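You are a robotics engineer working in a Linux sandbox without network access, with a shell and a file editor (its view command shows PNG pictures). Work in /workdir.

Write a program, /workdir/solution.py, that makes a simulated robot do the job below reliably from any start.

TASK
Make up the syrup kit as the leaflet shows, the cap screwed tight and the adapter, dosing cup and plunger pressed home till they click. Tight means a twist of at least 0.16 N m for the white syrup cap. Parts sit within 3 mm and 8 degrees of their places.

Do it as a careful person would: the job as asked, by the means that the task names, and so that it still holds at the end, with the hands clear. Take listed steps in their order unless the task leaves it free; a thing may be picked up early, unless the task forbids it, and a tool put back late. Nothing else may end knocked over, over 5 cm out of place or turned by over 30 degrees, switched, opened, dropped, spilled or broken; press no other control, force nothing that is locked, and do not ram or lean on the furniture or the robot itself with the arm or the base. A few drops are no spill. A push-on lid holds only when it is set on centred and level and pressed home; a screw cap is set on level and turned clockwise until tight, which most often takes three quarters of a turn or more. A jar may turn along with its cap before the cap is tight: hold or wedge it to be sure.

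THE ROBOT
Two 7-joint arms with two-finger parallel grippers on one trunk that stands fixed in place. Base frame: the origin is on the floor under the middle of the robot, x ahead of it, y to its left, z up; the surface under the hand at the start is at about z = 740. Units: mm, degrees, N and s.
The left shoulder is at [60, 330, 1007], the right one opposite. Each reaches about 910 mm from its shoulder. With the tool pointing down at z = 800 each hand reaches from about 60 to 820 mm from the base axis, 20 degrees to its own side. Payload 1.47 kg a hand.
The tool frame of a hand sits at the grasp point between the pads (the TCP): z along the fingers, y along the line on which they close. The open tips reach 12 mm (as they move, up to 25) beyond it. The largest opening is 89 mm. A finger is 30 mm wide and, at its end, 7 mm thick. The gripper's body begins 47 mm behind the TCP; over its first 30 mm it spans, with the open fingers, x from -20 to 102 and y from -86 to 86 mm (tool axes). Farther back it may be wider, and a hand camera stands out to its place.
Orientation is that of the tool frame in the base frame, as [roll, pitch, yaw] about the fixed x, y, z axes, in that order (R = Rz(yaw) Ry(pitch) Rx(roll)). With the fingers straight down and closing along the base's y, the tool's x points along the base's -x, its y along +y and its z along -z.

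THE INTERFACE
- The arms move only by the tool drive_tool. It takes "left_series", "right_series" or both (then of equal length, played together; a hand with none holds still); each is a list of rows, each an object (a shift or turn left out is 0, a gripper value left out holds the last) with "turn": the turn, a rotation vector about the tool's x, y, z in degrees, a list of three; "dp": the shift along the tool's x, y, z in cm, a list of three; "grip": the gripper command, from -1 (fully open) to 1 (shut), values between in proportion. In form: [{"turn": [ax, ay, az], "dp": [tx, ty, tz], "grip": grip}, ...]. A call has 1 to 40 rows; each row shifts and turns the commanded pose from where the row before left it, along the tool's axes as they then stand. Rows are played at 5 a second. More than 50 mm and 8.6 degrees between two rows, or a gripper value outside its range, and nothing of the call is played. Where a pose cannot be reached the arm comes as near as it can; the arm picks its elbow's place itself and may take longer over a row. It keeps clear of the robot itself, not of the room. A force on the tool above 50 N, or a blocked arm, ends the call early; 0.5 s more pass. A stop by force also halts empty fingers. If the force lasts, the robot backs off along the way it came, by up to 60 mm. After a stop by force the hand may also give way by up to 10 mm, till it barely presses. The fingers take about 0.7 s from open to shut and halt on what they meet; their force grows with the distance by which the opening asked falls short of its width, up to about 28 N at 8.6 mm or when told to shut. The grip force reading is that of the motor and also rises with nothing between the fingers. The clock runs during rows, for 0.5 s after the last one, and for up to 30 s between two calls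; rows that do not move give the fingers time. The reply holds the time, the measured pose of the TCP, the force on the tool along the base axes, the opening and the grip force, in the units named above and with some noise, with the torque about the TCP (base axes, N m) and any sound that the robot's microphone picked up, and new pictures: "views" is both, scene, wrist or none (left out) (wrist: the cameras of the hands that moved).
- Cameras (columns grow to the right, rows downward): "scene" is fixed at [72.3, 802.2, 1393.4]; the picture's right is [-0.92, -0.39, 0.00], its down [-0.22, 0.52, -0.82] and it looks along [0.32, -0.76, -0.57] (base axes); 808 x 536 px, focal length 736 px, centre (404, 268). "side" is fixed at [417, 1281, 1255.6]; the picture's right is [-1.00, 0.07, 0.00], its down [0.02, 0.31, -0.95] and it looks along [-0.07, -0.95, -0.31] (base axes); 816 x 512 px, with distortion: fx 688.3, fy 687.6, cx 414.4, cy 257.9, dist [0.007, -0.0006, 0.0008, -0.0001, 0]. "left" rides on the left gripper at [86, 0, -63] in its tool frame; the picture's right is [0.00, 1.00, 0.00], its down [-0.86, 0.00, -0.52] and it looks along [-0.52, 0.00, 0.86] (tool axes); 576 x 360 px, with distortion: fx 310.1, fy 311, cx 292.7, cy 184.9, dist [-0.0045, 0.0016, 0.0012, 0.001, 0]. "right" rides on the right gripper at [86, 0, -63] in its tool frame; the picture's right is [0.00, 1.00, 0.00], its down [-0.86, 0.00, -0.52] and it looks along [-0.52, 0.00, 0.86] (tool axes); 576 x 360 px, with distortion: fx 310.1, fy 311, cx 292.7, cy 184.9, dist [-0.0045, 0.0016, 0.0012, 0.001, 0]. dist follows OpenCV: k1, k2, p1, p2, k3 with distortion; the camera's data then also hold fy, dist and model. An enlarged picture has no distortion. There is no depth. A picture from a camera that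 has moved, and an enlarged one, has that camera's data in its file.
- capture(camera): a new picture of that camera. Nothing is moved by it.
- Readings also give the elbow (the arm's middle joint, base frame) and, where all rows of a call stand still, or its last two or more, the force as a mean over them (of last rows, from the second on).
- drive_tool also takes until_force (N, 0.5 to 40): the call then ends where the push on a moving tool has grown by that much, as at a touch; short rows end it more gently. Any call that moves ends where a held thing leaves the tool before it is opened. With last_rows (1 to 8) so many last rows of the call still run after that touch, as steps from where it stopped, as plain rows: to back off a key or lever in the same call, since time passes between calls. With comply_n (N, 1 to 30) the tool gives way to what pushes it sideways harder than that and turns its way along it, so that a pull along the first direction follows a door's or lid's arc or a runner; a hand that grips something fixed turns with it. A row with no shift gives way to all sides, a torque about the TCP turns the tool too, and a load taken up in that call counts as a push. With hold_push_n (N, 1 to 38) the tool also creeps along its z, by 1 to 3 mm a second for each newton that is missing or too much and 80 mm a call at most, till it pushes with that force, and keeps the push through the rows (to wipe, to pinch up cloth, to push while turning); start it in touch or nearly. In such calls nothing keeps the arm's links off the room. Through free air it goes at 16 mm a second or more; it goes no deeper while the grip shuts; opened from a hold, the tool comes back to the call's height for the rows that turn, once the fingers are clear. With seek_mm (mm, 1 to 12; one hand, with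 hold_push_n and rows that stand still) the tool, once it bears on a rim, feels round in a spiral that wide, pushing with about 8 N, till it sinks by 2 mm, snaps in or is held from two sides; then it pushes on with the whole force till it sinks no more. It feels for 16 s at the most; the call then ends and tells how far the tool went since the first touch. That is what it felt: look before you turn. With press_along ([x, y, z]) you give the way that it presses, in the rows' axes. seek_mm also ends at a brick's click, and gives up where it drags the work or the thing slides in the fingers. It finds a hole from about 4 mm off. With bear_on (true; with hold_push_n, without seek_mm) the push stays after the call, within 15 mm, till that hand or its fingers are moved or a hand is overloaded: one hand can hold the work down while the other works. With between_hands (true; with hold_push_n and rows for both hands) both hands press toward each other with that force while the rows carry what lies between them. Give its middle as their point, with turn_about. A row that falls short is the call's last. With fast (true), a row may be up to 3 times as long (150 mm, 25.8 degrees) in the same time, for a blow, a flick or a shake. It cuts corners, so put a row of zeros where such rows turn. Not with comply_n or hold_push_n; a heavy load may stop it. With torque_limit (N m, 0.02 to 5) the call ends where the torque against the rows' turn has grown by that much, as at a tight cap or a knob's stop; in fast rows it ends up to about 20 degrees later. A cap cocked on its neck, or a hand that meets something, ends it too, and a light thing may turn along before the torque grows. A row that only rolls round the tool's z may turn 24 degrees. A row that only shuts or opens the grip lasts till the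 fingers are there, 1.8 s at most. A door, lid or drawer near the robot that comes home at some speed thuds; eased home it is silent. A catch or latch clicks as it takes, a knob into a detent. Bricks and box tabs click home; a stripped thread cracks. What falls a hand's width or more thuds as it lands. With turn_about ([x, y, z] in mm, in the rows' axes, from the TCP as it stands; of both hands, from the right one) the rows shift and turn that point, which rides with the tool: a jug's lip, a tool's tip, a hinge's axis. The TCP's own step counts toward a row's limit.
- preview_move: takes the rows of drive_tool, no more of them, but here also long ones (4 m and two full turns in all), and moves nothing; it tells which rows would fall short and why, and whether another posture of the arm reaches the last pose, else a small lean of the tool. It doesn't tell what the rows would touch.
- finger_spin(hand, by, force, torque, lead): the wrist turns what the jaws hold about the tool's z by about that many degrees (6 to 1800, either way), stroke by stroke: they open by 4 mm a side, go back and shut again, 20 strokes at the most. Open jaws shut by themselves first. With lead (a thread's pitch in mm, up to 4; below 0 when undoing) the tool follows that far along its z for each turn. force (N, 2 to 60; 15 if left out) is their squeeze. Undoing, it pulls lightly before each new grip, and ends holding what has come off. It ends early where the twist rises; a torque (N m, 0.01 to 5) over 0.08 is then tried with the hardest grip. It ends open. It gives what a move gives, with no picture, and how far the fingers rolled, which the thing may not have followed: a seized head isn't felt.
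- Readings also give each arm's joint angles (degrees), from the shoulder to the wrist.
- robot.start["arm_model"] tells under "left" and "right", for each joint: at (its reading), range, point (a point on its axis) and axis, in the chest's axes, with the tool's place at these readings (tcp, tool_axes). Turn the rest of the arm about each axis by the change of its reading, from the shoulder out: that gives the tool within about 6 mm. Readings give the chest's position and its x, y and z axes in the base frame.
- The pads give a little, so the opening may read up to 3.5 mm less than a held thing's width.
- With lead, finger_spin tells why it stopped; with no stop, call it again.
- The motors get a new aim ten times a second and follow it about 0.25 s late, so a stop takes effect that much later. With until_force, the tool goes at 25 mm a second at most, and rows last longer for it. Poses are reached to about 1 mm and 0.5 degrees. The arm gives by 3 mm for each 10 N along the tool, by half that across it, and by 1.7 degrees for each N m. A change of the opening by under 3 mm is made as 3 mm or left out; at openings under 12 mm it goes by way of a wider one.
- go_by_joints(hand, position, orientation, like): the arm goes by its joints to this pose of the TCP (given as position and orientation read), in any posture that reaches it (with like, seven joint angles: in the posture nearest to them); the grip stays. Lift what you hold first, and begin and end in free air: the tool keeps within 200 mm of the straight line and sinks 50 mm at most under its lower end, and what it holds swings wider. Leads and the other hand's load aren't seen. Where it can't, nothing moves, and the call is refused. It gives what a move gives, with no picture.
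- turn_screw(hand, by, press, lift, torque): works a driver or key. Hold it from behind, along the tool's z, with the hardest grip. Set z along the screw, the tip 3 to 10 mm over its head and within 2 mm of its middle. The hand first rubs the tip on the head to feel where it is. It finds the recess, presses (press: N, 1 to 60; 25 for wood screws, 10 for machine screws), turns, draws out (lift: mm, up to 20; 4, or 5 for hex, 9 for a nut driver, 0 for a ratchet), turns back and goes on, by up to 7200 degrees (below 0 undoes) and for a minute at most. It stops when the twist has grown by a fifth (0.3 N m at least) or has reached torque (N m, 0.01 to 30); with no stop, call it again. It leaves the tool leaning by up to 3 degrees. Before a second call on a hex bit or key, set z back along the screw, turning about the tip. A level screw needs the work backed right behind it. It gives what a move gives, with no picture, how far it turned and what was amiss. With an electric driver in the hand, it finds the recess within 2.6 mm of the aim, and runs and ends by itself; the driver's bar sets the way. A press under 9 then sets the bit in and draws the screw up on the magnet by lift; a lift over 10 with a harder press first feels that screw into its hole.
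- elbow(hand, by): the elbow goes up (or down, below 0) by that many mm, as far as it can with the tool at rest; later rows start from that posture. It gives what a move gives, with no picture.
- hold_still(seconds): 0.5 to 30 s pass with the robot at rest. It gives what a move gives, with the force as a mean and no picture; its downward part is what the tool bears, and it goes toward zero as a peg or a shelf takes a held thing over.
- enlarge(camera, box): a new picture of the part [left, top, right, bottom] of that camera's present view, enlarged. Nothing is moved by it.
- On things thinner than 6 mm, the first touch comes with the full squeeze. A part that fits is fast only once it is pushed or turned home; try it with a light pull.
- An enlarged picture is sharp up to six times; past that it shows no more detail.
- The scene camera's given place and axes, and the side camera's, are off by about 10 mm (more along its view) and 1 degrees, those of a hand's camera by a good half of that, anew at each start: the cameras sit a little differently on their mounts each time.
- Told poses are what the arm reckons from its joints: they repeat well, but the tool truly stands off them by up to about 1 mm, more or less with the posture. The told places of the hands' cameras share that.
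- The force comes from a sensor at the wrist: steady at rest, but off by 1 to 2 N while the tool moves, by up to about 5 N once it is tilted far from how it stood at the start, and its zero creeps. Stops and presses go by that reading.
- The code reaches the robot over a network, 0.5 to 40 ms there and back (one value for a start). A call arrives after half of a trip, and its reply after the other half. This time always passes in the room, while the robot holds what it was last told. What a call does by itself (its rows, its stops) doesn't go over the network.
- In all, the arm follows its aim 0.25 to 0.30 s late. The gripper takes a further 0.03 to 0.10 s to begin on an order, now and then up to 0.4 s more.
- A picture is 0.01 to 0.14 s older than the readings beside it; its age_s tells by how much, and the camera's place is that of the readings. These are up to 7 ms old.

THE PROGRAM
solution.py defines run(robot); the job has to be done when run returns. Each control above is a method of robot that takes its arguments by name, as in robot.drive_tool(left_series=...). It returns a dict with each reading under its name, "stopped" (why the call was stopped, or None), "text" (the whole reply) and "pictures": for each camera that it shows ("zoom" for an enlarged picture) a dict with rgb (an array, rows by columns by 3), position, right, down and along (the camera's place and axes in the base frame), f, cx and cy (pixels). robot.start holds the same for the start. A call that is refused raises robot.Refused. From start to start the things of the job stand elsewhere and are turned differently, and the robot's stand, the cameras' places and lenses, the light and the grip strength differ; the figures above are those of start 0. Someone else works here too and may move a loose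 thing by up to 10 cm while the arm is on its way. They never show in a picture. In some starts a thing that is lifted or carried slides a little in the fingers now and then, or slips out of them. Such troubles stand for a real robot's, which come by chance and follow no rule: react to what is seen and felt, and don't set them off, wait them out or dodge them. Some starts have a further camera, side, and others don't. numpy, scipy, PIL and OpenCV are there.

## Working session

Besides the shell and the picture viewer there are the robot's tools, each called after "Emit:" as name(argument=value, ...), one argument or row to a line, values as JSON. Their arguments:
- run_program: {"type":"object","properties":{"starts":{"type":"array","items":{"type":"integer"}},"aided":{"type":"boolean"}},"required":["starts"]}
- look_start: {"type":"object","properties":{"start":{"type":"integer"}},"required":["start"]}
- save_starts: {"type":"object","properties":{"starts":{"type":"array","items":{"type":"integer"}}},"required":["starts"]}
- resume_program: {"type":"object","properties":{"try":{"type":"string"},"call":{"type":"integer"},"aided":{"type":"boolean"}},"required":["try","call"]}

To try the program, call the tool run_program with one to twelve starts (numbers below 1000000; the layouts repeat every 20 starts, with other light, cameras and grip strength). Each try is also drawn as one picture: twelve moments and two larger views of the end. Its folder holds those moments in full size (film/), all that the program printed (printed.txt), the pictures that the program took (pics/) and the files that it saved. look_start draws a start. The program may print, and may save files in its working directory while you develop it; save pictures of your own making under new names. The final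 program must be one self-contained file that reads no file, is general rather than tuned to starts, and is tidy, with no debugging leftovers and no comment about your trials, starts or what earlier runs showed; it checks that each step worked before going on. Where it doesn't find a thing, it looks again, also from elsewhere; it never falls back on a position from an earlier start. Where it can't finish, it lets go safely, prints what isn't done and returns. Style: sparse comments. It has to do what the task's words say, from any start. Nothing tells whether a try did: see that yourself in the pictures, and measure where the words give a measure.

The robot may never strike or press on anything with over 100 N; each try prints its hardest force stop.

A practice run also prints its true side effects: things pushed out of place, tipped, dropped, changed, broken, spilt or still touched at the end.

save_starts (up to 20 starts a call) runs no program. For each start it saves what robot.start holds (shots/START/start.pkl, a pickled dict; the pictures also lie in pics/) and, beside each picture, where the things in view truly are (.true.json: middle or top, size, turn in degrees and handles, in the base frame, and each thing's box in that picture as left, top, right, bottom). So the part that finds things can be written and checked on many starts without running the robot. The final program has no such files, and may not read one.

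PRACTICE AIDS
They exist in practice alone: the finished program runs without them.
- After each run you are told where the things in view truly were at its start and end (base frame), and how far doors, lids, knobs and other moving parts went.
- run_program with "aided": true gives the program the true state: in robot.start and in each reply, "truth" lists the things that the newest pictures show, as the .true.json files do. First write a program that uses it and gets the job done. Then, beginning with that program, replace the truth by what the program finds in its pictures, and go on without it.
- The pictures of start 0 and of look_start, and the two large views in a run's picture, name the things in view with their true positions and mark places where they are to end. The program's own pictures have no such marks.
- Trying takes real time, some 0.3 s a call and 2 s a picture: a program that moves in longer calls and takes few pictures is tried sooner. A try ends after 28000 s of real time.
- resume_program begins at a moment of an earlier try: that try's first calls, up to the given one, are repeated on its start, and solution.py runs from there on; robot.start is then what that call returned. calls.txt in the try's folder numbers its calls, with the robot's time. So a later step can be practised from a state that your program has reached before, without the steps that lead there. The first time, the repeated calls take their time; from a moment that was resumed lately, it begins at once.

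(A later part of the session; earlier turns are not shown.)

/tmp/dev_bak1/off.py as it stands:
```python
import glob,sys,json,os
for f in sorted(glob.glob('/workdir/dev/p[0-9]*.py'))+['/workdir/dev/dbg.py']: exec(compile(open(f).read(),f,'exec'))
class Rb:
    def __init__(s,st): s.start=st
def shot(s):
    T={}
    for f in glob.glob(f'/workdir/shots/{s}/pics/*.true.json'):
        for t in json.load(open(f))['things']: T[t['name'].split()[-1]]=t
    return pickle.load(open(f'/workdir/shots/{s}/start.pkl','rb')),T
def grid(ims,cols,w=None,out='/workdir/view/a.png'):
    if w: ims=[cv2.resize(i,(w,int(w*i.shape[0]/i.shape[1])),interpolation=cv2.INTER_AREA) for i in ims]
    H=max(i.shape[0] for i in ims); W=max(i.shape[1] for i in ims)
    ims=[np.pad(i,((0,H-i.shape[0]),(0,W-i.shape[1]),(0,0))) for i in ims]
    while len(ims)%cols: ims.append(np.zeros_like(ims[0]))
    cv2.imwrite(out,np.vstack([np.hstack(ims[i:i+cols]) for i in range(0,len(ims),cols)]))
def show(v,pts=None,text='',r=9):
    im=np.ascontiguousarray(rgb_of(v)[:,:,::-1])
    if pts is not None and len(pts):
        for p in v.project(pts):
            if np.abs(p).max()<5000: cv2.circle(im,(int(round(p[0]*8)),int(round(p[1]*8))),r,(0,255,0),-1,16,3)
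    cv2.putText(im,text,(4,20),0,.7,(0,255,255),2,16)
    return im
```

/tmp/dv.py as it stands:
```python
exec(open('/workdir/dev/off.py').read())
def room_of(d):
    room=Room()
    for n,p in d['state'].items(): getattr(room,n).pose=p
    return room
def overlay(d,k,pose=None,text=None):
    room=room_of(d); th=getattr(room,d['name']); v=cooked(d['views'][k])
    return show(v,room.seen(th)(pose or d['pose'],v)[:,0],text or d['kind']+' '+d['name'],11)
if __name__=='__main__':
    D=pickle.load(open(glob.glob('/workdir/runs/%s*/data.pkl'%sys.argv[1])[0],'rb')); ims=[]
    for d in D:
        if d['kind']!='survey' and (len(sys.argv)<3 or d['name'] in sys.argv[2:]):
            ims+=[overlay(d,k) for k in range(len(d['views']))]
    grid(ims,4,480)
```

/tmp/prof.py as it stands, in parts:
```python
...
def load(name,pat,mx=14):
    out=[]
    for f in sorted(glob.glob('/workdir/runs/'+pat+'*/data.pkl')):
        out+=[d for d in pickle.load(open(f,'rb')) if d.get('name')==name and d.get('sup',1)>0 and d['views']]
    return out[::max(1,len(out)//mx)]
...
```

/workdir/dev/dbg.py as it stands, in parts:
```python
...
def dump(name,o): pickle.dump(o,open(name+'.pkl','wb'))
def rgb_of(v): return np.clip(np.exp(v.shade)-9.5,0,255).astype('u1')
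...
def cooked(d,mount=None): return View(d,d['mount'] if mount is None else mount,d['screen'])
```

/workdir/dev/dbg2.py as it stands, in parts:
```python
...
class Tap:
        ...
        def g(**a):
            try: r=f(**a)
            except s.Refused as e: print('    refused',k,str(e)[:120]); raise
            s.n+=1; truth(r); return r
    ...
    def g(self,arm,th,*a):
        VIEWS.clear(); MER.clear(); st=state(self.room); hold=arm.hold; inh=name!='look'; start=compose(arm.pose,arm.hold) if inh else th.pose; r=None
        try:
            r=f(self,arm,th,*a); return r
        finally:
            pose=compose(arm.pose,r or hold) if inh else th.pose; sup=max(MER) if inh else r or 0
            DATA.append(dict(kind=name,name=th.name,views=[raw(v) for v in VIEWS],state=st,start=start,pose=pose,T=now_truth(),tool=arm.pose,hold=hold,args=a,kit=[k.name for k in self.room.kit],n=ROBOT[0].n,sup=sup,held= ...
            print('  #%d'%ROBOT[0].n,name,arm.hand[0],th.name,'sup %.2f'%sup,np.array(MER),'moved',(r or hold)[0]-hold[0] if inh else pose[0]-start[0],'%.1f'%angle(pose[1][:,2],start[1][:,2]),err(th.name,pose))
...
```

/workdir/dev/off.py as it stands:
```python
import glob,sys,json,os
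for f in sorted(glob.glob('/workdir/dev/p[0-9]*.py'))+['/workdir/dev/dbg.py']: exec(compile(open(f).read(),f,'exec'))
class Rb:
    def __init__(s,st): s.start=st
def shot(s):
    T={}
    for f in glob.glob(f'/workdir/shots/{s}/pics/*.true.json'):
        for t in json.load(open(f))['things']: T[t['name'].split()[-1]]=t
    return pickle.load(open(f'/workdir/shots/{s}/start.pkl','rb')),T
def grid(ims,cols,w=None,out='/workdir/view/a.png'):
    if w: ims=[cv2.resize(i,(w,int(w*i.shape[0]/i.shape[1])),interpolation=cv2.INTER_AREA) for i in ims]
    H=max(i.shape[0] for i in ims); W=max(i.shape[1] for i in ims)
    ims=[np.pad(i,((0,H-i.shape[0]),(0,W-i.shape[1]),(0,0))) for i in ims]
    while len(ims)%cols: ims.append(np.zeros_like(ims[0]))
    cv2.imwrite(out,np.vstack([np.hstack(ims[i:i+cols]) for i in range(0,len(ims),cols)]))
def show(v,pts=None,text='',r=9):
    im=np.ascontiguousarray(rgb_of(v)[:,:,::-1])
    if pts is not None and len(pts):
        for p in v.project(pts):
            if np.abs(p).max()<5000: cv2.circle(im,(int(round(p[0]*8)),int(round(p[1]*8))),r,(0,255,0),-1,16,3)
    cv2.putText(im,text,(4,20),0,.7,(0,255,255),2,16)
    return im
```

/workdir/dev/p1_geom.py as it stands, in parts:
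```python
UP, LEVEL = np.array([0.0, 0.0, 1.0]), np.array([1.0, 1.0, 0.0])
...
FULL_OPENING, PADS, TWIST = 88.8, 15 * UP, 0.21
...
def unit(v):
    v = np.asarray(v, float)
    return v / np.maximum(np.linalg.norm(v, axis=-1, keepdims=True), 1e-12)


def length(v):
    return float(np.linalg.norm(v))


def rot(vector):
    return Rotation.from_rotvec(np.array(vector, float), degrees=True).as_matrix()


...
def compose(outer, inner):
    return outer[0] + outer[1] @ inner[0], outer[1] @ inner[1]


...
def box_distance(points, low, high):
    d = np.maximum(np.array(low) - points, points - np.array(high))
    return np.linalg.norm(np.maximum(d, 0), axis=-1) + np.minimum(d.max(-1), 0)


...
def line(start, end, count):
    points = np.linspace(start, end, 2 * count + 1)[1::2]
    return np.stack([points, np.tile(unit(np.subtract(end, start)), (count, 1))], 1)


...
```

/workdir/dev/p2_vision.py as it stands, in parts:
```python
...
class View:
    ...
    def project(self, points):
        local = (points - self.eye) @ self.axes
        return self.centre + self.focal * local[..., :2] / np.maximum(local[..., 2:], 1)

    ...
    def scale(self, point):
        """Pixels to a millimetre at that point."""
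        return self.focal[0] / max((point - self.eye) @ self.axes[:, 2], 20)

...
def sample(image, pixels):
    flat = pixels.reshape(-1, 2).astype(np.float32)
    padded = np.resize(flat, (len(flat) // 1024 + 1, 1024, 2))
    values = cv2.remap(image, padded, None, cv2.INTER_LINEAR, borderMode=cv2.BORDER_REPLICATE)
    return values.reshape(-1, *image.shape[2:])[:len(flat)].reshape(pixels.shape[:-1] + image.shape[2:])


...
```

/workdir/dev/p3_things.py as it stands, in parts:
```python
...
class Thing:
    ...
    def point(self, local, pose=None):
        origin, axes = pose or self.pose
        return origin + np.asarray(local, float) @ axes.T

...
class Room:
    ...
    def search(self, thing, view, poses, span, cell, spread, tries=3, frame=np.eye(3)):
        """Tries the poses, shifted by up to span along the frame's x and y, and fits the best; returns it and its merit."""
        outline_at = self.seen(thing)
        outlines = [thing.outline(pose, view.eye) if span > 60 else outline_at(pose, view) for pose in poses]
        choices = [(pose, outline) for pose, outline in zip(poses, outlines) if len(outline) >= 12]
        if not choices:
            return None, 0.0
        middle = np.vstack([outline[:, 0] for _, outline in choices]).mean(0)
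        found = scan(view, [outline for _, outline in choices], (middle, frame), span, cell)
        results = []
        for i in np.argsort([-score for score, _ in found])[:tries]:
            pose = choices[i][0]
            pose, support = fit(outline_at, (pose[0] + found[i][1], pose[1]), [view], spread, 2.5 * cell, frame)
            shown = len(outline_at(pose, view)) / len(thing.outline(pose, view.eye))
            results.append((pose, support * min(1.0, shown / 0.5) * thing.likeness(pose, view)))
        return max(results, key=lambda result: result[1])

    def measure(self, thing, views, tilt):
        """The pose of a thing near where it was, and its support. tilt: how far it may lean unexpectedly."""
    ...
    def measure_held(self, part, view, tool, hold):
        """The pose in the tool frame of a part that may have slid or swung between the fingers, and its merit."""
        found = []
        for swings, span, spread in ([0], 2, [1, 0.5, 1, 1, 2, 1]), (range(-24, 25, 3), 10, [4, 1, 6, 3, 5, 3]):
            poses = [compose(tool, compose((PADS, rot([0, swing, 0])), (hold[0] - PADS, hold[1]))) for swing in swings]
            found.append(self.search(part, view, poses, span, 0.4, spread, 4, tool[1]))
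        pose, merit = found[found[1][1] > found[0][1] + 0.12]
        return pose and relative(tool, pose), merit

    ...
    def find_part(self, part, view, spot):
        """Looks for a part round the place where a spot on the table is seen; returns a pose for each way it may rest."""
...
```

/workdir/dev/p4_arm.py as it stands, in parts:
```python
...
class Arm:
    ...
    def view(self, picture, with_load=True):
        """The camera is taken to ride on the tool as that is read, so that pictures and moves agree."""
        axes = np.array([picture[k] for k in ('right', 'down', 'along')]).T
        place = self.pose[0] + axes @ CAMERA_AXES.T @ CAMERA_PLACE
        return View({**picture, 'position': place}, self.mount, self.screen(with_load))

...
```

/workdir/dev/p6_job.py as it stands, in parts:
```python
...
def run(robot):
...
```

```bash
cd /workdir; export OMP_NUM_THREADS=1; python3 /tmp/rp.py 03 bottle,adapter,cap,cup,barrel,plunger | grep held > /tmp/before.txt
python3 - <<'E'
s=open('/workdir/dev/p3_things.py').read()
old=s[s.index("        found = []\n        for swings, span"):s.index("        pose, merit = found[found[1][1]")]
new='''        axis, side, found = tool[1] @ hold[1][:, 2], tool[1][:, 1], []
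        if abs(axis @ unit(part.point(-part.height / 2 * UP, compose(tool, hold)) - view.eye)) > 0.9:
            axis = np.cross(axis, side)
        normal = unit(np.cross(side, axis))
        frame = np.column_stack([side, np.cross(normal, side), normal])
        for swings, span, spread in ([0], 3, [0.5, 1.5, 0.3, 2, 1, 1]), (range(-24, 25, 3), (4, 12), [1, 4, 1, 5, 3, 3]):
            poses = [compose(tool, compose((PADS, rot([0, swing, 0])), (hold[0] - PADS, hold[1]))) for swing in swings]
            found.append(self.search(part, view, poses, span, 0.4, spread, 4, frame))
'''
s=s.replace(old,new).replace("if span > 60 else","if np.max(span) > 60 else")
open('/workdir/dev/p3_things.py','w').write(s)
E
python3 /tmp/rp.py 03 bottle,adapter,cap,cup,barrel,plunger | grep held > /tmp/after.txt; paste -d'|' <(sed 's/ end moved.*//' /tmp/before.txt) <(sed 's/.*>//' /tmp/after.txt) | sort -k4,4 | tr -s ' '
```

```text
031_43 #306 held adap 0.97>0.97 err [-0.6 0.4 0.3] 0.5|0.90 err [-0. -0.1 1. ] 1.1 end moved [-0.1 -0.2 0.2] 0.9
031_43 #366 held adap 0.96>0.96 err [0.3 0.1 1.1] 0.7|0.96 err [0.3 0.1 1.1] 0.7 end moved [ 1.3 -0.9 -0.5] 0.2
031_45 #319 held adap 0.93>0.93 err [-1.2 1. -0.6] 1.0|0.89 err [-0.3 0.5 0.3] 0.7 end moved [-0.3 -1. -0.9] 0.6
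031_45 #372 held adap 0.92>0.92 err [-0.4 0. 0.6] 0.5|0.92 err [-0.4 0. 0.6] 0.5 end moved [ 1.7 -0.5 0.1] 0.3
031_47 #190 held adap 0.90>0.83 err [-1.3 1. 0.6] 5.0|0.91 err [-0.8 1. 0.9] 5.0 end moved [ 0.1 -0.1 -0.5] 2.1
031_47 #227 held adap 0.94>0.94 err [-1.4 0.7 -0.4] 0.5|0.94 err [-1.2 0.6 -0.2] 0.6 end moved [-1. -1.4 0.1] 3.5
031_47 #284 held adap 0.95>0.95 err [ 0.3 -0.2 0.7] 1.0|0.95 err [ 0.3 -0.2 0.7] 1.0 end moved [ 1.4 -0.4 0.1] 0.1
031_50 #191 held adap 0.99>0.99 err [-0.9 -0.5 0. ] 1.7|0.99 err [-0.6 -0.3 0.3] 1.7 end moved [-0.2 0.2 -1.1] 0.9
031_50 #246 held adap 0.94>0.94 err [-0.6 0.2 0.5] 0.5|0.94 err [-0.6 0.2 0.5] 0.5 end moved [ 0.8 0.3 -1. ] 0.2
031_52 #216 held adap 0.95>0.95 err [-0.6 -0.4 -0.3] 1.6|0.91 err [-0. -0.8 0.4] 1.4 end moved [-0.4 0. -0.4] 0.7
031_52 #269 held adap 0.93>0.93 err [-1.2 -0.6 -0.1] 4.0|0.93 err [-1.2 -0.6 -0.1] 4.0 end moved [ 0.7 -0.9 -0.1] 0.4
031_55 #219 held adap 0.92>0.92 err [-0.4 1.3 -0.6] 4.6|0.91 err [-0.1 1.2 -0.3] 4.5 end moved [-0.5 -1. -0.4] 1.7
031_55 #239 held adap 0.88>0.88 err [-0.2 1.3 -0.1] 4.4|0.88 err [-0.2 1.3 -0. ] 4.4 end moved [-0.1 -0. -0.3] 2.1
031_55 #300 held adap 0.95>0.95 err [ 0. -0.8 0.1] 0.4|0.95 err [ 0. -0.8 0.1] 0.4 end moved [ 1.6 -1.6 -0.5] 0.3
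031_45 #559 held barr 0.87>0.75 err [-0.6 -0.6 1.5] 2.1|0.69 err [-1. -0.7 2.3] 1.8 end moved [ 0.5 -0.3 -0.6] 0.7
031_45 #651 held barr 0.99>0.93 err [0.5 0.8 0.5] 0.4|0.93 err [0.5 0.8 0.5] 0.4 end moved [-0.2 -1.2 -0.9] 0.7
031_45 #693 held barr 0.94>0.86 err [-0.1 -0.4 -0.2] 0.3|0.86 err [-0.1 -0.4 -0.2] 0.3 end moved [-0.7 -0.7 0. ] 0.4
031_45 #713 held barr 0.87>0.82 err [ 3.1 2. -0.9] 5.0|0.82 err [ 3.1 2. -0.9] 5.0 end moved [ 4.1 3.7 -0.5] 0.3
031_45 #733 held barr 0.86>0.78 err [ 3. 1.7 -0.9] 5.0|0.78 err [ 3. 1.7 -0.9] 5.0 end moved [ 3.4 4.2 -0.4] 0.2
031_50 #433 held barr 0.63>0.66 err [0.3 0.1 1.1] 1.0|0.50 err [ 0.5 -0.2 -1.6] 1.0 end moved [1.5 0.1 0.8] 0.4
031_50 #474 held barr 0.95>0.89 err [-0.4 0.6 0.6] 0.4|0.89 err [-0.4 0.6 0.6] 0.4 end moved [-1.8 0.7 -0.4] 0.7
031_52 #553 held barr 0.68>0.54 err [ 0.1 -0.6 1.5] 2.6|0.50 err [ 0.1 -0.7 1.6] 2.8 end moved [0.9 0.3 1.6] 0.9
031_52 #598 held barr 0.58>0.51 err [ 1.6 -3.2 -2.1] 1.4|0.50 err [ 1.1 -1.3 -1.1] 1.2 end moved [ 0.6 -1. 0.2] 0.4
031_52 #639 held barr 0.92>0.88 err [-0.8 -1.1 0.3] 0.4|0.88 err [-0.8 -1.1 0.3] 0.4 end moved [-0.6 -0.5 0.5] 0.4
031_43 #158 held bott 0.71>0.70 err [ 0. -0.3 1.4] 0.3|0.72 err [ 0. -0.2 1.3] 0.4 end moved [0. 0.3 0.3] 0.3
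031_43 #304 held bott 0.85>0.85 err [-0. 0.1 1.1] 0.5|0.85 err [-0. 0.1 1.1] 0.5 end moved [-0.5 -0.7 0.3] 0.2
031_45 #272 held bott 0.78>0.78 err [0.8 0.6 0.1] 0.2|0.79 err [ 0.7 0.6 -0.1] 0.3 end moved [-0. 0.5 -0.1] 0.3
031_45 #317 held bott 0.82>0.82 err [0.2 0.5 0.2] 0.2|0.82 err [0.2 0.5 0.2] 0.2 end moved [-0.5 -0.3 0.5] 0.2
031_47 #156 held bott 0.65>0.65 err [0.2 0.2 1.2] 0.2|0.65 err [0.2 0.2 1.2] 0.2 end moved [ 0.2 -0.3 -0.4] 0.1
031_47 #225 held bott 0.84>0.84 err [0.3 0.3 0.1] 0.6|0.84 err [0.3 0.3 0.1] 0.6 end moved [-0.2 -0.2 0.1] 0.4
031_50 #152 held bott 0.81>0.76 err [ 0.5 -0. 1.2] 0.2|0.81 err [ 0.4 -0.1 1. ] 0.1 end moved [-0.3 0. 0.8] 0.1
031_50 #189 held bott 0.88>0.88 err [0.6 0. 1.3] 0.4|0.88 err [0.6 0. 1.3] 0.4 end moved [ 0.1 -0. 0.1] 0.0
031_52 #176 held bott 0.70>0.69 err [ 0.1 -0.6 0.5] 0.4|0.69 err [ 0.1 -0.6 0.5] 0.4 end moved [ 0.4 0.6 -0.2] 0.4
031_52 #214 held bott 0.86>0.86 err [ 0. -0.8 -0. ] 0.3|0.86 err [ 0. -0.8 -0. ] 0.3 end moved [-0.1 0. -0.1] 0.0
031_55 #178 held bott 0.77>0.76 err [0.7 0.5 1. ] 1.1|0.77 err [0.7 0.5 0.9] 1.1 end moved [-0.1 0.7 0.7] 1.0
031_55 #217 held bott 0.88>0.88 err [0.6 0.2 0.7] 0.3|0.88 err [0.6 0.2 0.7] 0.3 end moved [ 0.1 0.1 -0. ] 0.0
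031_55 #237 held bott 0.90>0.90 err [ 0.6 -0.3 0.7] 0.4|0.90 err [ 0.6 -0.3 0.7] 0.4 end moved [-0.4 -0.9 -0.2] 0.2
031_43 #368 held cap 0.91>0.91 err [-0.8 0.7 1. ] 0.6|0.88 err [-0.5 0.6 1.2] 0.8 end moved [-0.4 0. -0.7] 0.8
031_43 #481 held cap 0.75>0.75 err [-0.5 1. 0.9] 0.9|0.75 err [-0.5 1. 0.9] 0.9 end moved [-0.5 1.1 -0.3] 0.7
031_45 #374 held cap 0.94>0.93 err [ 0. 0.7 -0.1] 0.2|0.94 err [0.2 0.5 0.1] 0.3 end moved [-0.5 -0.4 -0.9] 0.5
031_45 #505 held cap 0.78>0.78 err [-0.4 0.1 0.5] 0.3|0.78 err [-0.4 0.1 0.5] 0.3 end moved [ 2.3 -1. 0.2] 1.0
031_47 #286 held cap 0.95>0.95 err [-0.7 1.2 -0.2] 1.6|0.95 err [-0.6 1.2 -0. ] 1.8 end moved [-0.8 -0.3 -0.7] 1.3
031_47 #396 held cap 0.75>0.75 err [-0.2 0.8 0.4] 0.5|0.75 err [-0.2 0.8 0.4] 0.5 end moved [ 0.1 0.6 -0.1] 1.1
031_50 #248 held cap 0.95>0.95 err [-0.2 -0.4 1. ] 1.5|0.95 err [-0.2 -0.3 1. ] 1.5 end moved [-0.2 0.1 -0.2] 1.0
031_50 #358 held cap 0.80>0.80 err [0.5 0.6 0.4] 0.5|0.80 err [0.5 0.6 0.4] 0.5 end moved [ 0.8 -0.2 -0.1] 0.5
031_52 #271 held cap 0.89>0.89 err [-0.8 0. -0. ] 0.7|0.82 err [-0.2 -0.4 0.7] 1.1 end moved [-0.1 0.3 -1.7] 0.8
031_52 #379 held cap 0.76>0.76 err [-0.6 -0.5 0.3] 0.4|0.76 err [-0.6 -0.5 0.3] 0.4 end moved [ 1.6 -0.3 0.1] 1.0
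031_52 #396 held cap 0.00>0.41 err [ 0.6 -1. 3.6] 0.6|0.41 err [ 0.6 -1. 3.6] 0.6 end moved [ 1.8 -2.4 -0.5] 0.7
031_52 #406 held cap 0.69>0.69 err [ 0.2 -1. 0.7] 0.5|0.69 err [ 0.2 -1. 0.7] 0.5 end moved [-1.4 -0.2 -3.3] 0.4
031_55 #302 held cap 0.90>0.89 err [ 0.2 -0.7 -0.4] 0.1|0.90 err [ 0.3 -0.6 -0.2] 0.2 end moved [-1. 0.8 -0.4] 0.3
031_55 #438 held cap 0.80>0.80 err [0.7 0.6 0.2] 0.2|0.80 err [0.7 0.6 0.2] 0.2 end moved [ 0.9 0.8 -0. ] 0.7
031_43 #483 held cup 0.85>0.83 err [-2.1 -0.6 -1.8] 0.7|0.86 err [-1.5 -0.1 -1.2] 0.5 end moved [-1. 0.3 -0.7] 0.8
031_45 #507 held cup 0.89>0.82 err [-1.3 1. -2. ] 0.5|0.77 err [-0.4 0.7 -1.1] 0.2 end moved [-0.8 -0.7 -1.1] 0.6
031_47 #398 held cup 0.81>0.81 err [-1.4 1.2 -2.2] 2.1|0.73 err [-0. 1.1 -0.9] 1.9 end moved [-0.2 -0.8 -2. ] 0.1
031_50 #360 held cup 0.83>0.83 err [-1.1 -1.2 -2.6] 1.0|0.86 err [-1. -0.7 -2.3] 1.5 end moved [-1.4 0.2 -0.4] 0.7
031_52 #381 held cup 0.81>0.71 err [-1.6 0.3 -2.8] 0.1|0.70 err [-0.1 -0.1 -1.2] 1.0 end moved [-0.7 0.1 -1.4] 0.6
031_52 #408 held cup 0.62>0.72 err [-1.1 -0. -2.7] 9.0|0.69 err [-3.2 1.1 -6.7] 8.5 end moved [-6. 0.5 2.2] 14.3
031_55 #440 held cup 0.89>0.83 err [-0.9 1.4 -2.5] 1.6|0.77 err [-0.1 1.2 -1.7] 1.6 end moved [-0.2 -0.6 -1. ] 0.6
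031_45 #695 held plun 0.86>0.73 err [ 1. -0.1 -0.4] 0.6|0.73 err [ 0.8 -0.2 -0.6] 0.6 end moved [0.1 0.6 1. ] 0.6
031_45 #715 held plun 0.89>0.75 err [-1.9 -0.6 -3.4] 1.5|0.57 err [-4.1 -1.9 -3. ] 3.2 end moved [ 1.5 2.2 -1.5] 2.0
031_45 #735 held plun 0.95>0.87 err [-0.8 -0.6 -1.1] 1.3|0.76 err [-3.4 -1.9 -2.8] 1.7 end moved [ 0.3 -0.6 -2. ] 0.4
031_50 #476 held plun 0.83>0.86 err [-0.3 -0.1 0.4] 1.3|0.86 err [-0.1 -0.1 0.5] 1.2 end moved [ 0.2 -1.3 -0.8] 0.9
031_52 #641 held plun 0.89>0.87 err [ 0. -0.4 0.1] 0.3|0.87 err [ 0.1 -0.4 0.2] 0.3 end moved [-0.4 0. -0.4] 0.2
```

```bash
cd /workdir; export OMP_NUM_THREADS=1; python3 /tmp/rp.py 031 barrel 0.7
```

```text
031_43 #524 look barr 0.00>0.69 err [-0.7  1.5  1.3] 10.0 end moved [-5.  -3.5  1.1] 10.0
031_43 #645 look barr 0.00>0.70 err [-0.5  1.3  1.4] 10.0 end moved [-4.8 -3.7  1.3] 10.0
031_45 #559 held barr 0.87>0.69 err [-1.  -0.7  2.3] 1.8 end moved [ 0.5 -0.3 -0.6] 0.7
031_47 #436 look barr 0.00>0.61 err [ 0.1 -0.   0.6] 2.8 end moved [-2.8 -0.8  1.2] 1.9
031_47 #529 look barr 0.00>0.62 err [0.1 0.1 0.8] 2.8 end moved [1.8 0.5 1.4] 2.8
031_47 #613 look barr 0.00>0.63 err [0.1 0.  0.7] 2.8 end moved [1.8 0.4 1.3] 2.8
031_47 #714 look barr 0.00>0.63 err [0.1 0.1 0.8] 2.7 end moved [1.8 0.4 1.4] 2.7
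031_50 #433 held barr 0.63>0.50 err [ 0.5 -0.2 -1.6] 1.0 end moved [1.5 0.1 0.8] 0.4
031_52 #449 look barr 0.00>0.48 err [ 0.1 -0.5 -0.1] 2.1 end moved [-2.4 -3.   0.2] 1.2
031_52 #548 pre  barr 0.80>0.69 err [ 0.9 -1.5  0.7] 2.5 end moved [ 0.6 -1.9  2.7] 3.3
031_52 #553 held barr 0.68>0.50 err [ 0.1 -0.7  1.6] 2.8 end moved [0.9 0.3 1.6] 0.9
031_52 #565 look barr 0.71>0.56 err [-0.3 -0.4  0.5] 6.9 end moved [ 0.1 -3.5 -0.5] 1.9
031_52 #577 look barr 0.55>0.36 err [-0.2 -1.   0.8] 5.8 end moved [ 0.  -1.3 -0.3] 1.2
031_52 #598 held barr 0.58>0.50 err [ 1.1 -1.3 -1.1] 1.2 end moved [ 0.6 -1.   0.2] 0.4
031_55 #484 look barr 0.00>0.38 err [ 0.1 -0.1 -0.9] 2.2 end moved [-2.   1.7 -0.9] 2.2
031_55 #579 look barr 0.00>0.36 err [ 0.2 -0.4 -1.1] 2.3 end moved [ 1.2 -1.6 -1. ] 2.3
031_55 #641 look barr 0.00>0.38 err [-0.   0.1 -1.3] 2.2 end moved [ 0.9 -1.  -1.3] 2.2
031_55 #695 look barr 0.00>0.39 err [ 0.3 -0.5 -1.1] 2.4 end moved [ 1.3 -1.8 -1.1] 2.4
mean 0.6885792588252392 38
```

View /workdir/view/a.png

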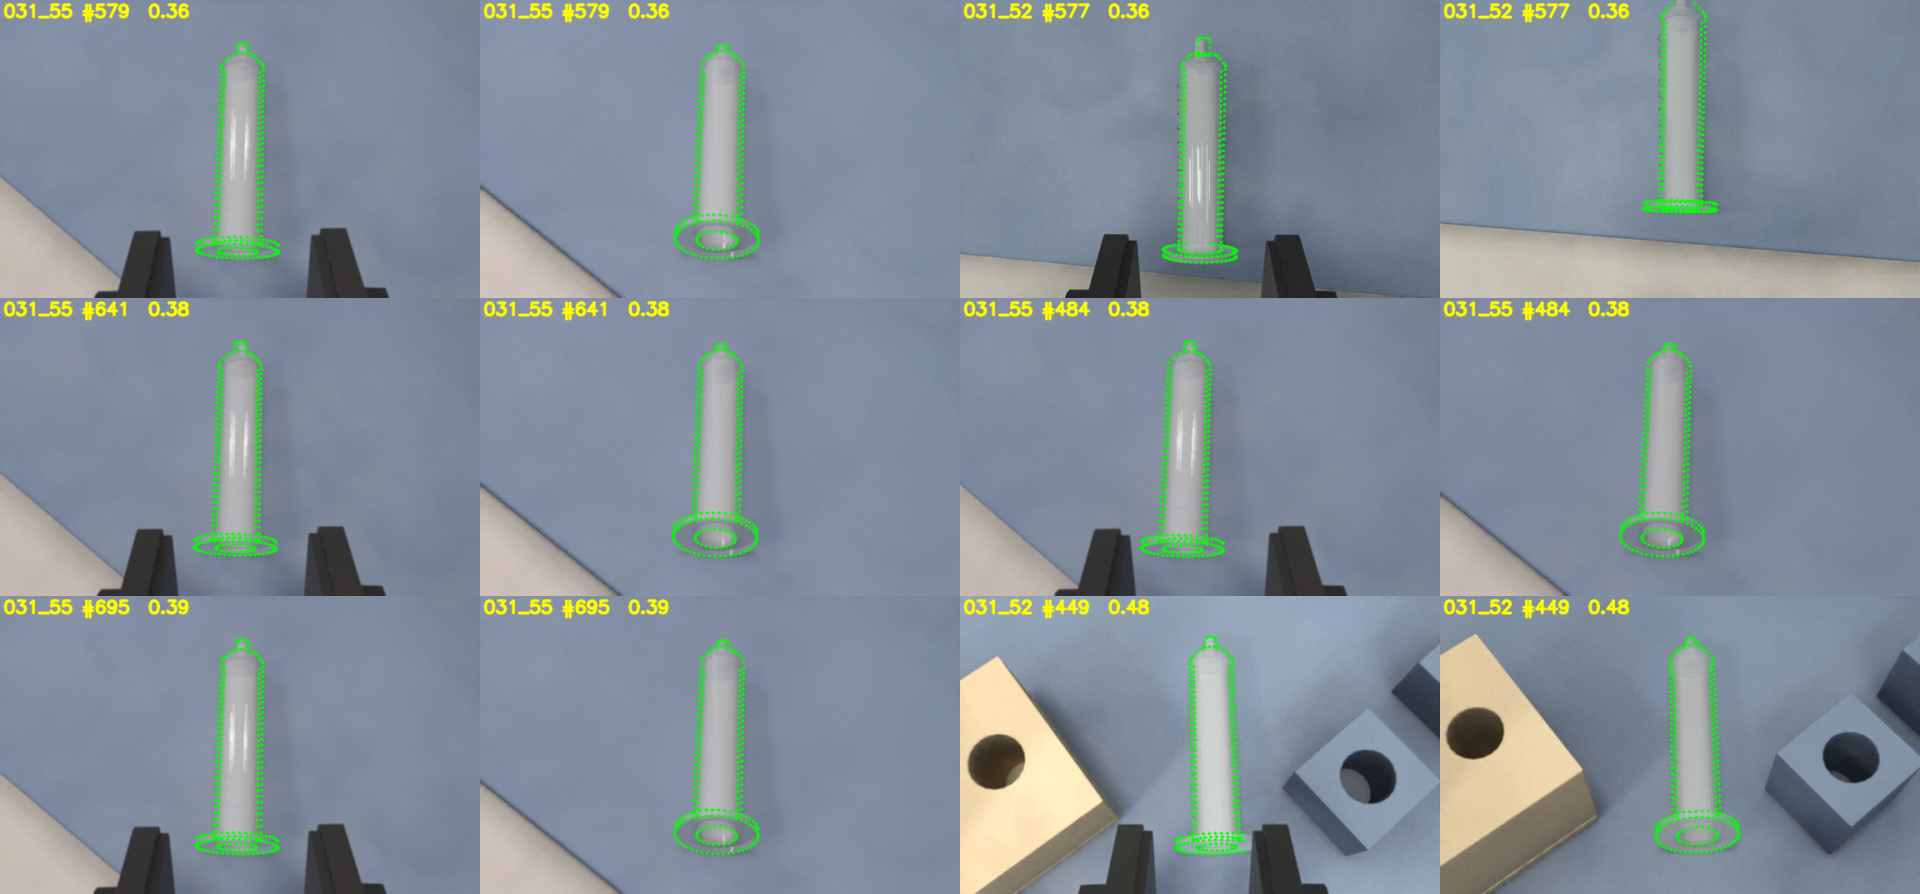

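```bash
cd /workdir; export OMP_NUM_THREADS=1; cat > /tmp/a.py <<'E'
exec(open('/tmp/dv.py').read().split("if __name__")[0])
ims=[]
for s,n in (55,484),(52,577),(52,449),(47,436),(50,411),(43,524):
    d=[d for d in pickle.load(open('/workdir/runs/031_start%d/data.pkl'%s,'rb')) if d.get('n')==n and d['kind']=='look'][0]
    room=room_of(d); V=[cooked(v) for v in d['views']]; th=room.barrel; p,sup=room.measure(th,V,6); v=V[0]
    c=th.point([0,0,-35],p); side=unit(np.cross(p[1][:,2],c-v.eye)); r=np.arange(-10,10.01,.1)
    prof=np.mean([sample(v.shade,v.project(c+k*p[1][:,2]+r[:,None]*side)) for k in range(-20,20)],0)
    im=np.full((300,600,3),255,'u1')
    for x in(-7.6,-6.3,6.3,7.6): cv2.line(im,(int(300+30*x),0),(int(300+30*x),300),(200,200,200))
    for ch,col in enumerate([(0,0,255),(0,160,0),(255,0,0)]): cv2.polylines(im,[np.c_[300+30*r,200-300*(prof[:,ch]-prof[0].mean())].astype('i4')],False,col)
    cv2.putText(im,'%d %.2f px/mm %.1f'%(s,sup,v.scale(c)),(200,280),0,.6,(0,0,0))
    ims.append(im)
    q=v.project(c).astype(int); w=int(50*v.scale(c)); R=np.pad(rgb_of(v)[:,:,::-1],((w,w),(w,w),(0,0)))[q[1]:q[1]+2*w,q[0]+w//2:q[0]+w+w//2]
    ims.append(cv2.resize(np.ascontiguousarray(np.rot90(R)),(600,300),interpolation=cv2.INTER_CUBIC))
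grid(ims,4,480)
E
python3 /tmp/a.py
```

```text
(no output)
```

View /workdir/view/a.png

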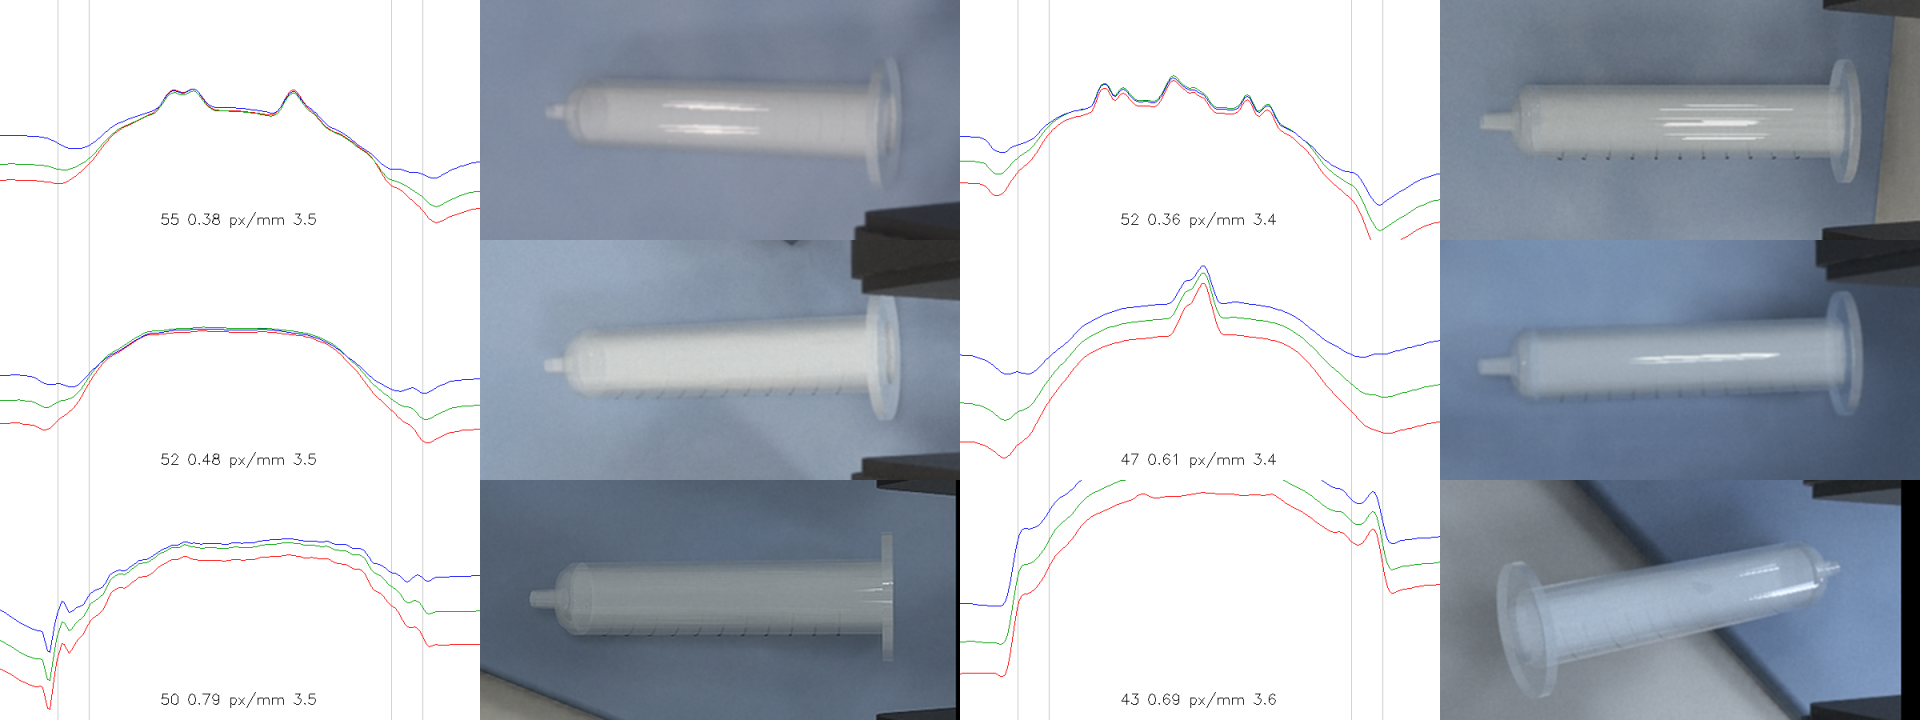

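```bash
cd /workdir; export OMP_NUM_THREADS=1; cat > /tmp/sv.py <<'E'
exec(open('/tmp/dv.py').read().split("if __name__")[0])
from multiprocessing import Pool
cv2.setNumThreads(1)
def rounds(pat):
    out=[]
    for f in sorted(glob.glob('/workdir/runs/'+pat+'*/data.pkl')):
        D=[d for d in pickle.load(open(f,'rb')) if d['kind']=='survey']; g=[]; 
        for d in D:
            key=(d.get('round'),len(d.get('parts',[])))
            if g and g[-1][0]==key: g[-1][1].append(d)
            else: g.append((key,[d]))
        out+=[(f.split('/')[-2],k,ds) for k,ds in g]
    return out
if __name__=='__main__':
    for n,k,ds in rounds('0[23][019]'): print(n,k,[(d['hand'][0],len(d['spots'])) for d in ds],ds[0].keys() if n=='029_start12' else '')
E
python3 /tmp/sv.py
```

```text
029_start12 (None, 0) [('l', 12), ('l', 6), ('r', 12), ('r', 11)] dict_keys(['kind', 'hand', 'wide', 'spots', 'zooms', 'stand', 'state', 'T'])
029_start42 (None, 0) [('l', 11), ('l', 7), ('r', 12), ('r', 12)] 
029_start45 (None, 0) [('l', 12), ('l', 5), ('r', 12), ('r', 12)] 
029_start47 (None, 0) [('l', 12), ('l', 6), ('r', 12), ('r', 11)] 
030_start43 (2, 6) [('l', 12), ('l', 9), ('r', 12), ('r', 12)] 
030_start43 (3, 6) [('l', 12), ('r', 12), ('r', 12)] 
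030_start43 (4, 6) [('l', 12), ('l', 10), ('r', 12)] 
030_start43 (5, 6) [('l', 12), ('l', 12), ('r', 12)] 
030_start43 (6, 6) [('l', 12), ('l', 8), ('r', 12), ('r', 12)] 
030_start43 (7, 6) [('l', 12), ('r', 12), ('r', 12)] 
030_start43 (8, 6) [('l', 12), ('l', 8), ('r', 12)] 
030_start43 (9, 6) [('l', 12), ('l', 12), ('r', 12)] 
030_start43 (10, 6) [('l', 12), ('l', 8), ('r', 12), ('r', 12)] 
030_start43 (11, 6) [('l', 12), ('r', 12), ('r', 12)] 
030_start45 (2, 6) [('l', 12), ('l', 5), ('r', 12), ('r', 12)] 
030_start45 (3, 6) [('l', 12), ('l', 12), ('r', 12)] 
030_start45 (4, 6) [('l', 12), ('l', 8), ('r', 12), ('r', 12)] 
030_start45 (5, 6) [('l', 12), ('l', 11), ('r', 12), ('r', 12)] 
030_start45 (6, 6) [('l', 12), ('l', 4), ('r', 12), ('r', 12)] 
030_start45 (7, 6) [('l', 12), ('l', 12), ('r', 12)] 
030_start45 (8, 6) [('l', 12), ('l', 6), ('r', 12), ('r', 12)] 
030_start45 (9, 6) [('l', 12), ('l', 11), ('r', 12), ('r', 12)] 
030_start45 (10, 6) [('l', 12), ('l', 4), ('r', 12), ('r', 12)] 
030_start45 (11, 6) [('l', 12), ('l', 12), ('r', 12)] 
030_start47 (2, 6) [('l', 12), ('l', 7), ('r', 12), ('r', 11)] 
030_start47 (3, 6) [('l', 12), ('l', 12), ('r', 12)] 
030_start47 (4, 6) [('l', 12), ('r', 12), ('r', 12)] 
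030_start47 (5, 6) [('l', 12), ('r', 12), ('r', 12)] 
030_start47 (6, 6) [('l', 12), ('l', 10), ('r', 12), ('r', 12)] 
030_start47 (7, 6) [('l', 12), ('l', 12), ('r', 12)] 
030_start47 (8, 6) [('l', 12), ('r', 12), ('r', 12)] 
030_start47 (9, 6) [('l', 12), ('r', 12), ('r', 12)] 
030_start47 (10, 6) [('l', 12), ('l', 10), ('r', 12), ('r', 12)] 
030_start47 (11, 6) [('l', 12), ('l', 12), ('r', 12)] 
030_start52 (2, 6) [('l', 12), ('l', 7), ('r', 12), ('r', 11)] 
030_start52 (3, 6) [('l', 12), ('r', 12)] 
030_start52 (4, 6) [('l', 9), ('r', 12), ('r', 12)] 
030_start52 (5, 6) [('l', 12), ('l', 12), ('r', 12), ('r', 12)] 
030_start52 (6, 6) [('l', 12), ('l', 7), ('r', 12), ('r', 11)] 
030_start52 (7, 6) [('l', 12), ('r', 12)] 
030_start52 (8, 6) [('l', 6), ('r', 12), ('r', 10)] 
030_start52 (9, 6) [('l', 12), ('l', 12), ('r', 12), ('r', 12)] 
030_start52 (10, 6) [('l', 12), ('l', 7), ('r', 12), ('r', 11)] 
030_start52 (11, 6) [('l', 12), ('r', 12)] 
031_start43 (1, 6) [('l', 12), ('l', 12), ('r', 12)] 
031_start43 (2, 5) [('l', 12), ('l', 12), ('r', 12), ('r', 12)] 
031_start43 (3, 2) [('l', 12), ('r', 12)] 
031_start43 (4, 2) [('l', 12), ('r', 12)] 
031_start45 (1, 6) [('l', 12), ('l', 10), ('r', 12), ('r', 12)] 
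031_start45 (2, 6) [('l', 12), ('l', 8), ('r', 12), ('r', 12)] 
031_start45 (3, 2) [('l', 12), ('r', 12)] 
031_start45 (4, 1) [('l', 5), ('r', 12)] 
031_start47 (1, 6) [('l', 11), ('r', 12), ('r', 12)] 
031_start47 (2, 2) [('l', 12), ('l', 6), ('r', 12), ('r', 12)] 
031_start47 (3, 2) [('l', 12), ('r', 12), ('r', 12)] 
031_start47 (4, 2) [('l', 12), ('l', 11), ('r', 12), ('r', 12)] 
031_start50 (1, 6) [('l', 12), ('l', 12), ('r', 12)] 
031_start50 (2, 1) [('l', 12), ('l', 8), ('r', 10)] 
031_start52 (1, 6) [('l', 12), ('l', 12), ('r', 12), ('r', 12)] 
031_start52 (2, 2) [('l', 12), ('l', 8), ('r', 12), ('r', 7)] 
031_start52 (3, 1) [('l', 12), ('r', 12), ('r', 10)] 
031_start55 (1, 6) [('l', 12), ('l', 12), ('r', 12), ('r', 12)] 
031_start55 (2, 2) [('l', 9), ('l', 9), ('r', 12), ('r', 10)] 
031_start55 (3, 2) [('l', 12), ('r', 12)] 
031_start55 (4, 2) [('l', 5), ('r', 12)] 
```

```bash
cd /workdir; export OMP_NUM_THREADS=1; cat > /tmp/sv1.py <<'E'
exec(open('/tmp/sv.py').read().split("if __name__=='__main__':\n    for n,k")[0])
def setup(d):
    room=room_of(d); names=d.get('parts') or [p.name for p in room.parts]
    parts=[getattr(room,n) for n in names]
    for p in parts: p.pose=None
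    room.kit=[getattr(room,k) for k in d.get('kit',['holder']) if k not in names]
    return room,parts
def tmid(p,T): return np.array(T[p.name]['centre'],float)
def one(a):
    n,k,ds=a; out=[]; t0=time.time()
    for i,d in enumerate(ds):
        room,parts=setup(d)
        for j,(spot,z) in enumerate(zip(d['spots'],d['zooms'])):
            v=cooked(z)
            for p in parts:
                for pose,m in room.find_part(p,v,spot):
                    out.append((i,j,p.name,pose,m,length(p.point([0,0,-p.height/2],pose)-tmid(p,ds[-1]['T']))))
    print(n,k,round(time.time()-t0),flush=True)
    return out
if __name__=='__main__':
    R=[r for r in rounds('0[23][019]') if r[0][:3]!='030' or r[1][0] in (2,3)]
    R=[r for r in R if r[0][:3]!='031' or r[1][0]<3]
    with Pool(2) as P: out=P.map(one,R,1)
    pickle.dump(list(zip([r[:2] for r in R],out)),open('/tmp/guesses.pkl','wb'))
E
timeout 570 python3 /tmp/sv1.py
```

```text
029_start12 (None, 0) 128
029_start42 (None, 0) 130
029_start45 (None, 0) 123
029_start47 (None, 0) 123
030_start43 (3, 6) 108
030_start43 (2, 6) 136
030_start45 (2, 6) 119
030_start45 (3, 6) 105
```

```bash
cd /workdir; export OMP_NUM_THREADS=1; pkill -f sv1.py; cat > /tmp/a.py <<'E'
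exec(open('/tmp/sv1.py').read().split("if __name__=='__main__':\n    R=")[0])
import cProfile,pstats
R=rounds('031_start55')[0]; R=(R[0],R[1],R[2][:1])
cProfile.run('one(R)','/tmp/prof.out'); pstats.Stats('/tmp/prof.out').sort_stats('cumtime').print_stats(32)
E
python3 /tmp/a.py | cut -c1-150
```

```text
031_start55 (1, 6) 44
Thu Dec 24 09:33:14 2026    /tmp/prof.out

         11996551 function calls (11996543 primitive calls) in 44.296 seconds

   Ordered by: cumulative time
   List reduced from 273 to 32 due to restriction <32>

   ncalls  tottime  percall  cumtime  percall filename:lineno(function)
        1    0.000    0.000   44.296   44.296 {built-in method builtins.exec}
        1    0.000    0.000   44.296   44.296 <string>:1(<module>)
        1    0.003    0.003   44.296   44.296 <string>:9(one)
       72    0.091    0.001   44.268    0.615 /workdir/dev/p3_things.py:249(find_part)
      288    0.060    0.000   42.452    0.147 /workdir/dev/p3_things.py:200(search)
    10872    1.445    0.000   28.703    0.003 /workdir/dev/p3_things.py:189(outline_at)
    21888    0.929    0.000   13.668    0.001 /workdir/dev/p3_things.py:13(distance)
   518443   12.624    0.000   12.624    0.000 {method 'reduce' of 'numpy.ufunc' objects}
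    32760    2.679    0.000   12.472    0.000 /workdir/dev/p1_geom.py:86(box_distance)
    11280    0.274    0.000   10.471    0.001 /workdir/dev/p3_things.py:26(outline)
    11280    2.400    0.000   10.197    0.001 /workdir/dev/p3_things.py:107(edges)
      408    0.536    0.001    9.426    0.023 /workdir/dev/p2_vision.py:111(fit)
      192    7.021    0.037    8.196    0.043 /workdir/dev/p2_vision.py:64(scan)
    43826    0.028    0.000    6.710    0.000 {method 'max' of 'numpy.ndarray' objects}
    75126    0.649    0.000    4.649    0.000 /workdir/dev/p3_things.py:108(flanks)
     2040    0.880    0.000    2.923    0.001 /workdir/dev/p2_vision.py:93(find_edges)
    52578    0.254    0.000    2.594    0.000 /workdir/dev/p1_geom.py:98(line)
    11684    0.152    0.000    2.541    0.000 /workdir/dev/p2_vision.py:37(shows)
    11684    0.985    0.000    2.064    0.000 /workdir/dev/p2_vision.py:42(screened)
   175167    0.598    0.000    1.729    0.000 /workdir/dev/p1_geom.py:13(unit)
     8424    0.022    0.000    1.385    0.000 /workdir/dev/p1_geom.py:80(upright)
     8424    0.057    0.000    0.886    0.000 /workdir/dev/p1_geom.py:48(across)
    10796    0.058    0.000    0.775    0.000 /workdir/dev/p2_vision.py:49(sample)
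    41104    0.622    0.000    0.622    0.000 /workdir/dev/p2_vision.py:23(project)
    71466    0.555    0.000    0.605    0.000 /workdir/dev/p1_geom.py:22(rot)
```

```bash
cd /workdir; export OMP_NUM_THREADS=1; python3 - <<'E'
s=open('/workdir/dev/p1_geom.py').read()
s=s.replace('''    d = np.maximum(np.array(low) - points, points - np.array(high))
    return np.linalg.norm(np.maximum(d, 0), axis=-1) + np.minimum(d.max(-1), 0)
''','''    d = np.array([np.maximum(a - p, p - b) for p, a, b in zip(np.moveaxis(points, -1, 0), low, high)])
    return np.linalg.norm(np.maximum(d, 0), axis=0) + np.minimum(d.max(0), 0)
''')
open('/workdir/dev/p1_geom.py','w').write(s)
s=open('/workdir/dev/p3_things.py').read()
s=s.replace("if np.max(span) > 60 else","if np.max(span) > 20 else")
open('/workdir/dev/p3_things.py','w').write(s)
E
python3 /tmp/a.py | cut -c1-150 | head -24
```

```text
031_start55 (1, 6) 27
Thu Dec 24 09:34:01 2026    /tmp/prof.out

         10779546 function calls (10779538 primitive calls) in 27.438 seconds

   Ordered by: cumulative time
   List reduced from 273 to 32 due to restriction <32>

   ncalls  tottime  percall  cumtime  percall filename:lineno(function)
        1    0.000    0.000   27.438   27.438 {built-in method builtins.exec}
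        1    0.000    0.000   27.437   27.437 <string>:1(<module>)
        1    0.004    0.004   27.437   27.437 <string>:9(one)
       72    0.090    0.001   27.408    0.381 /workdir/dev/p3_things.py:249(find_part)
      288    0.051    0.000   25.613    0.089 /workdir/dev/p3_things.py:200(search)
    11280    0.250    0.000    9.896    0.001 /workdir/dev/p3_things.py:26(outline)
    11280    2.258    0.000    9.646    0.001 /workdir/dev/p3_things.py:107(edges)
      192    7.398    0.039    8.587    0.045 /workdir/dev/p2_vision.py:64(scan)
      408    0.523    0.001    7.972    0.020 /workdir/dev/p2_vision.py:111(fit)
    75126    0.601    0.000    4.333    0.000 /workdir/dev/p3_things.py:108(flanks)
     2448    0.289    0.000    4.049    0.002 /workdir/dev/p3_things.py:189(outline_at)
     2040    0.870    0.000    2.892    0.001 /workdir/dev/p2_vision.py:93(find_edges)
   358374    2.840    0.000    2.840    0.000 {method 'reduce' of 'numpy.ufunc' objects}
    52578    0.229    0.000    2.422    0.000 /workdir/dev/p1_geom.py:98(line)
```

```bash
cd /workdir; export OMP_NUM_THREADS=1; sed -i "s/R=\[r for r in R if r\[0\]\[:3\]!='031' or r\[1\]\[0\]<3\]/R=[r for r in R if (r[0][:3]=='031' and r[1][0]<3) or (r[0][:3]=='030' and r[1][0]==3) or r[0] in ('029_start42','029_start12')]/" /tmp/sv1.py; timeout 575 python3 /tmp/sv1.py
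```

```text
029_start12 (None, 0) 76
029_start42 (None, 0) 77
030_start43 (3, 6) 64
030_start45 (3, 6) 65
030_start52 (3, 6) 44
030_start47 (3, 6) 66
031_start43 (1, 6) 68
031_start43 (2, 5) 69
031_start45 (1, 6) 87
031_start45 (2, 6) 80
031_start47 (2, 2) 24
031_start47 (1, 6) 64
031_start50 (2, 1) 9
031_start50 (1, 6) 65
031_start52 (2, 2) 22
031_start52 (1, 6) 89
031_start55 (2, 2) 23
031_start55 (1, 6) 86
```

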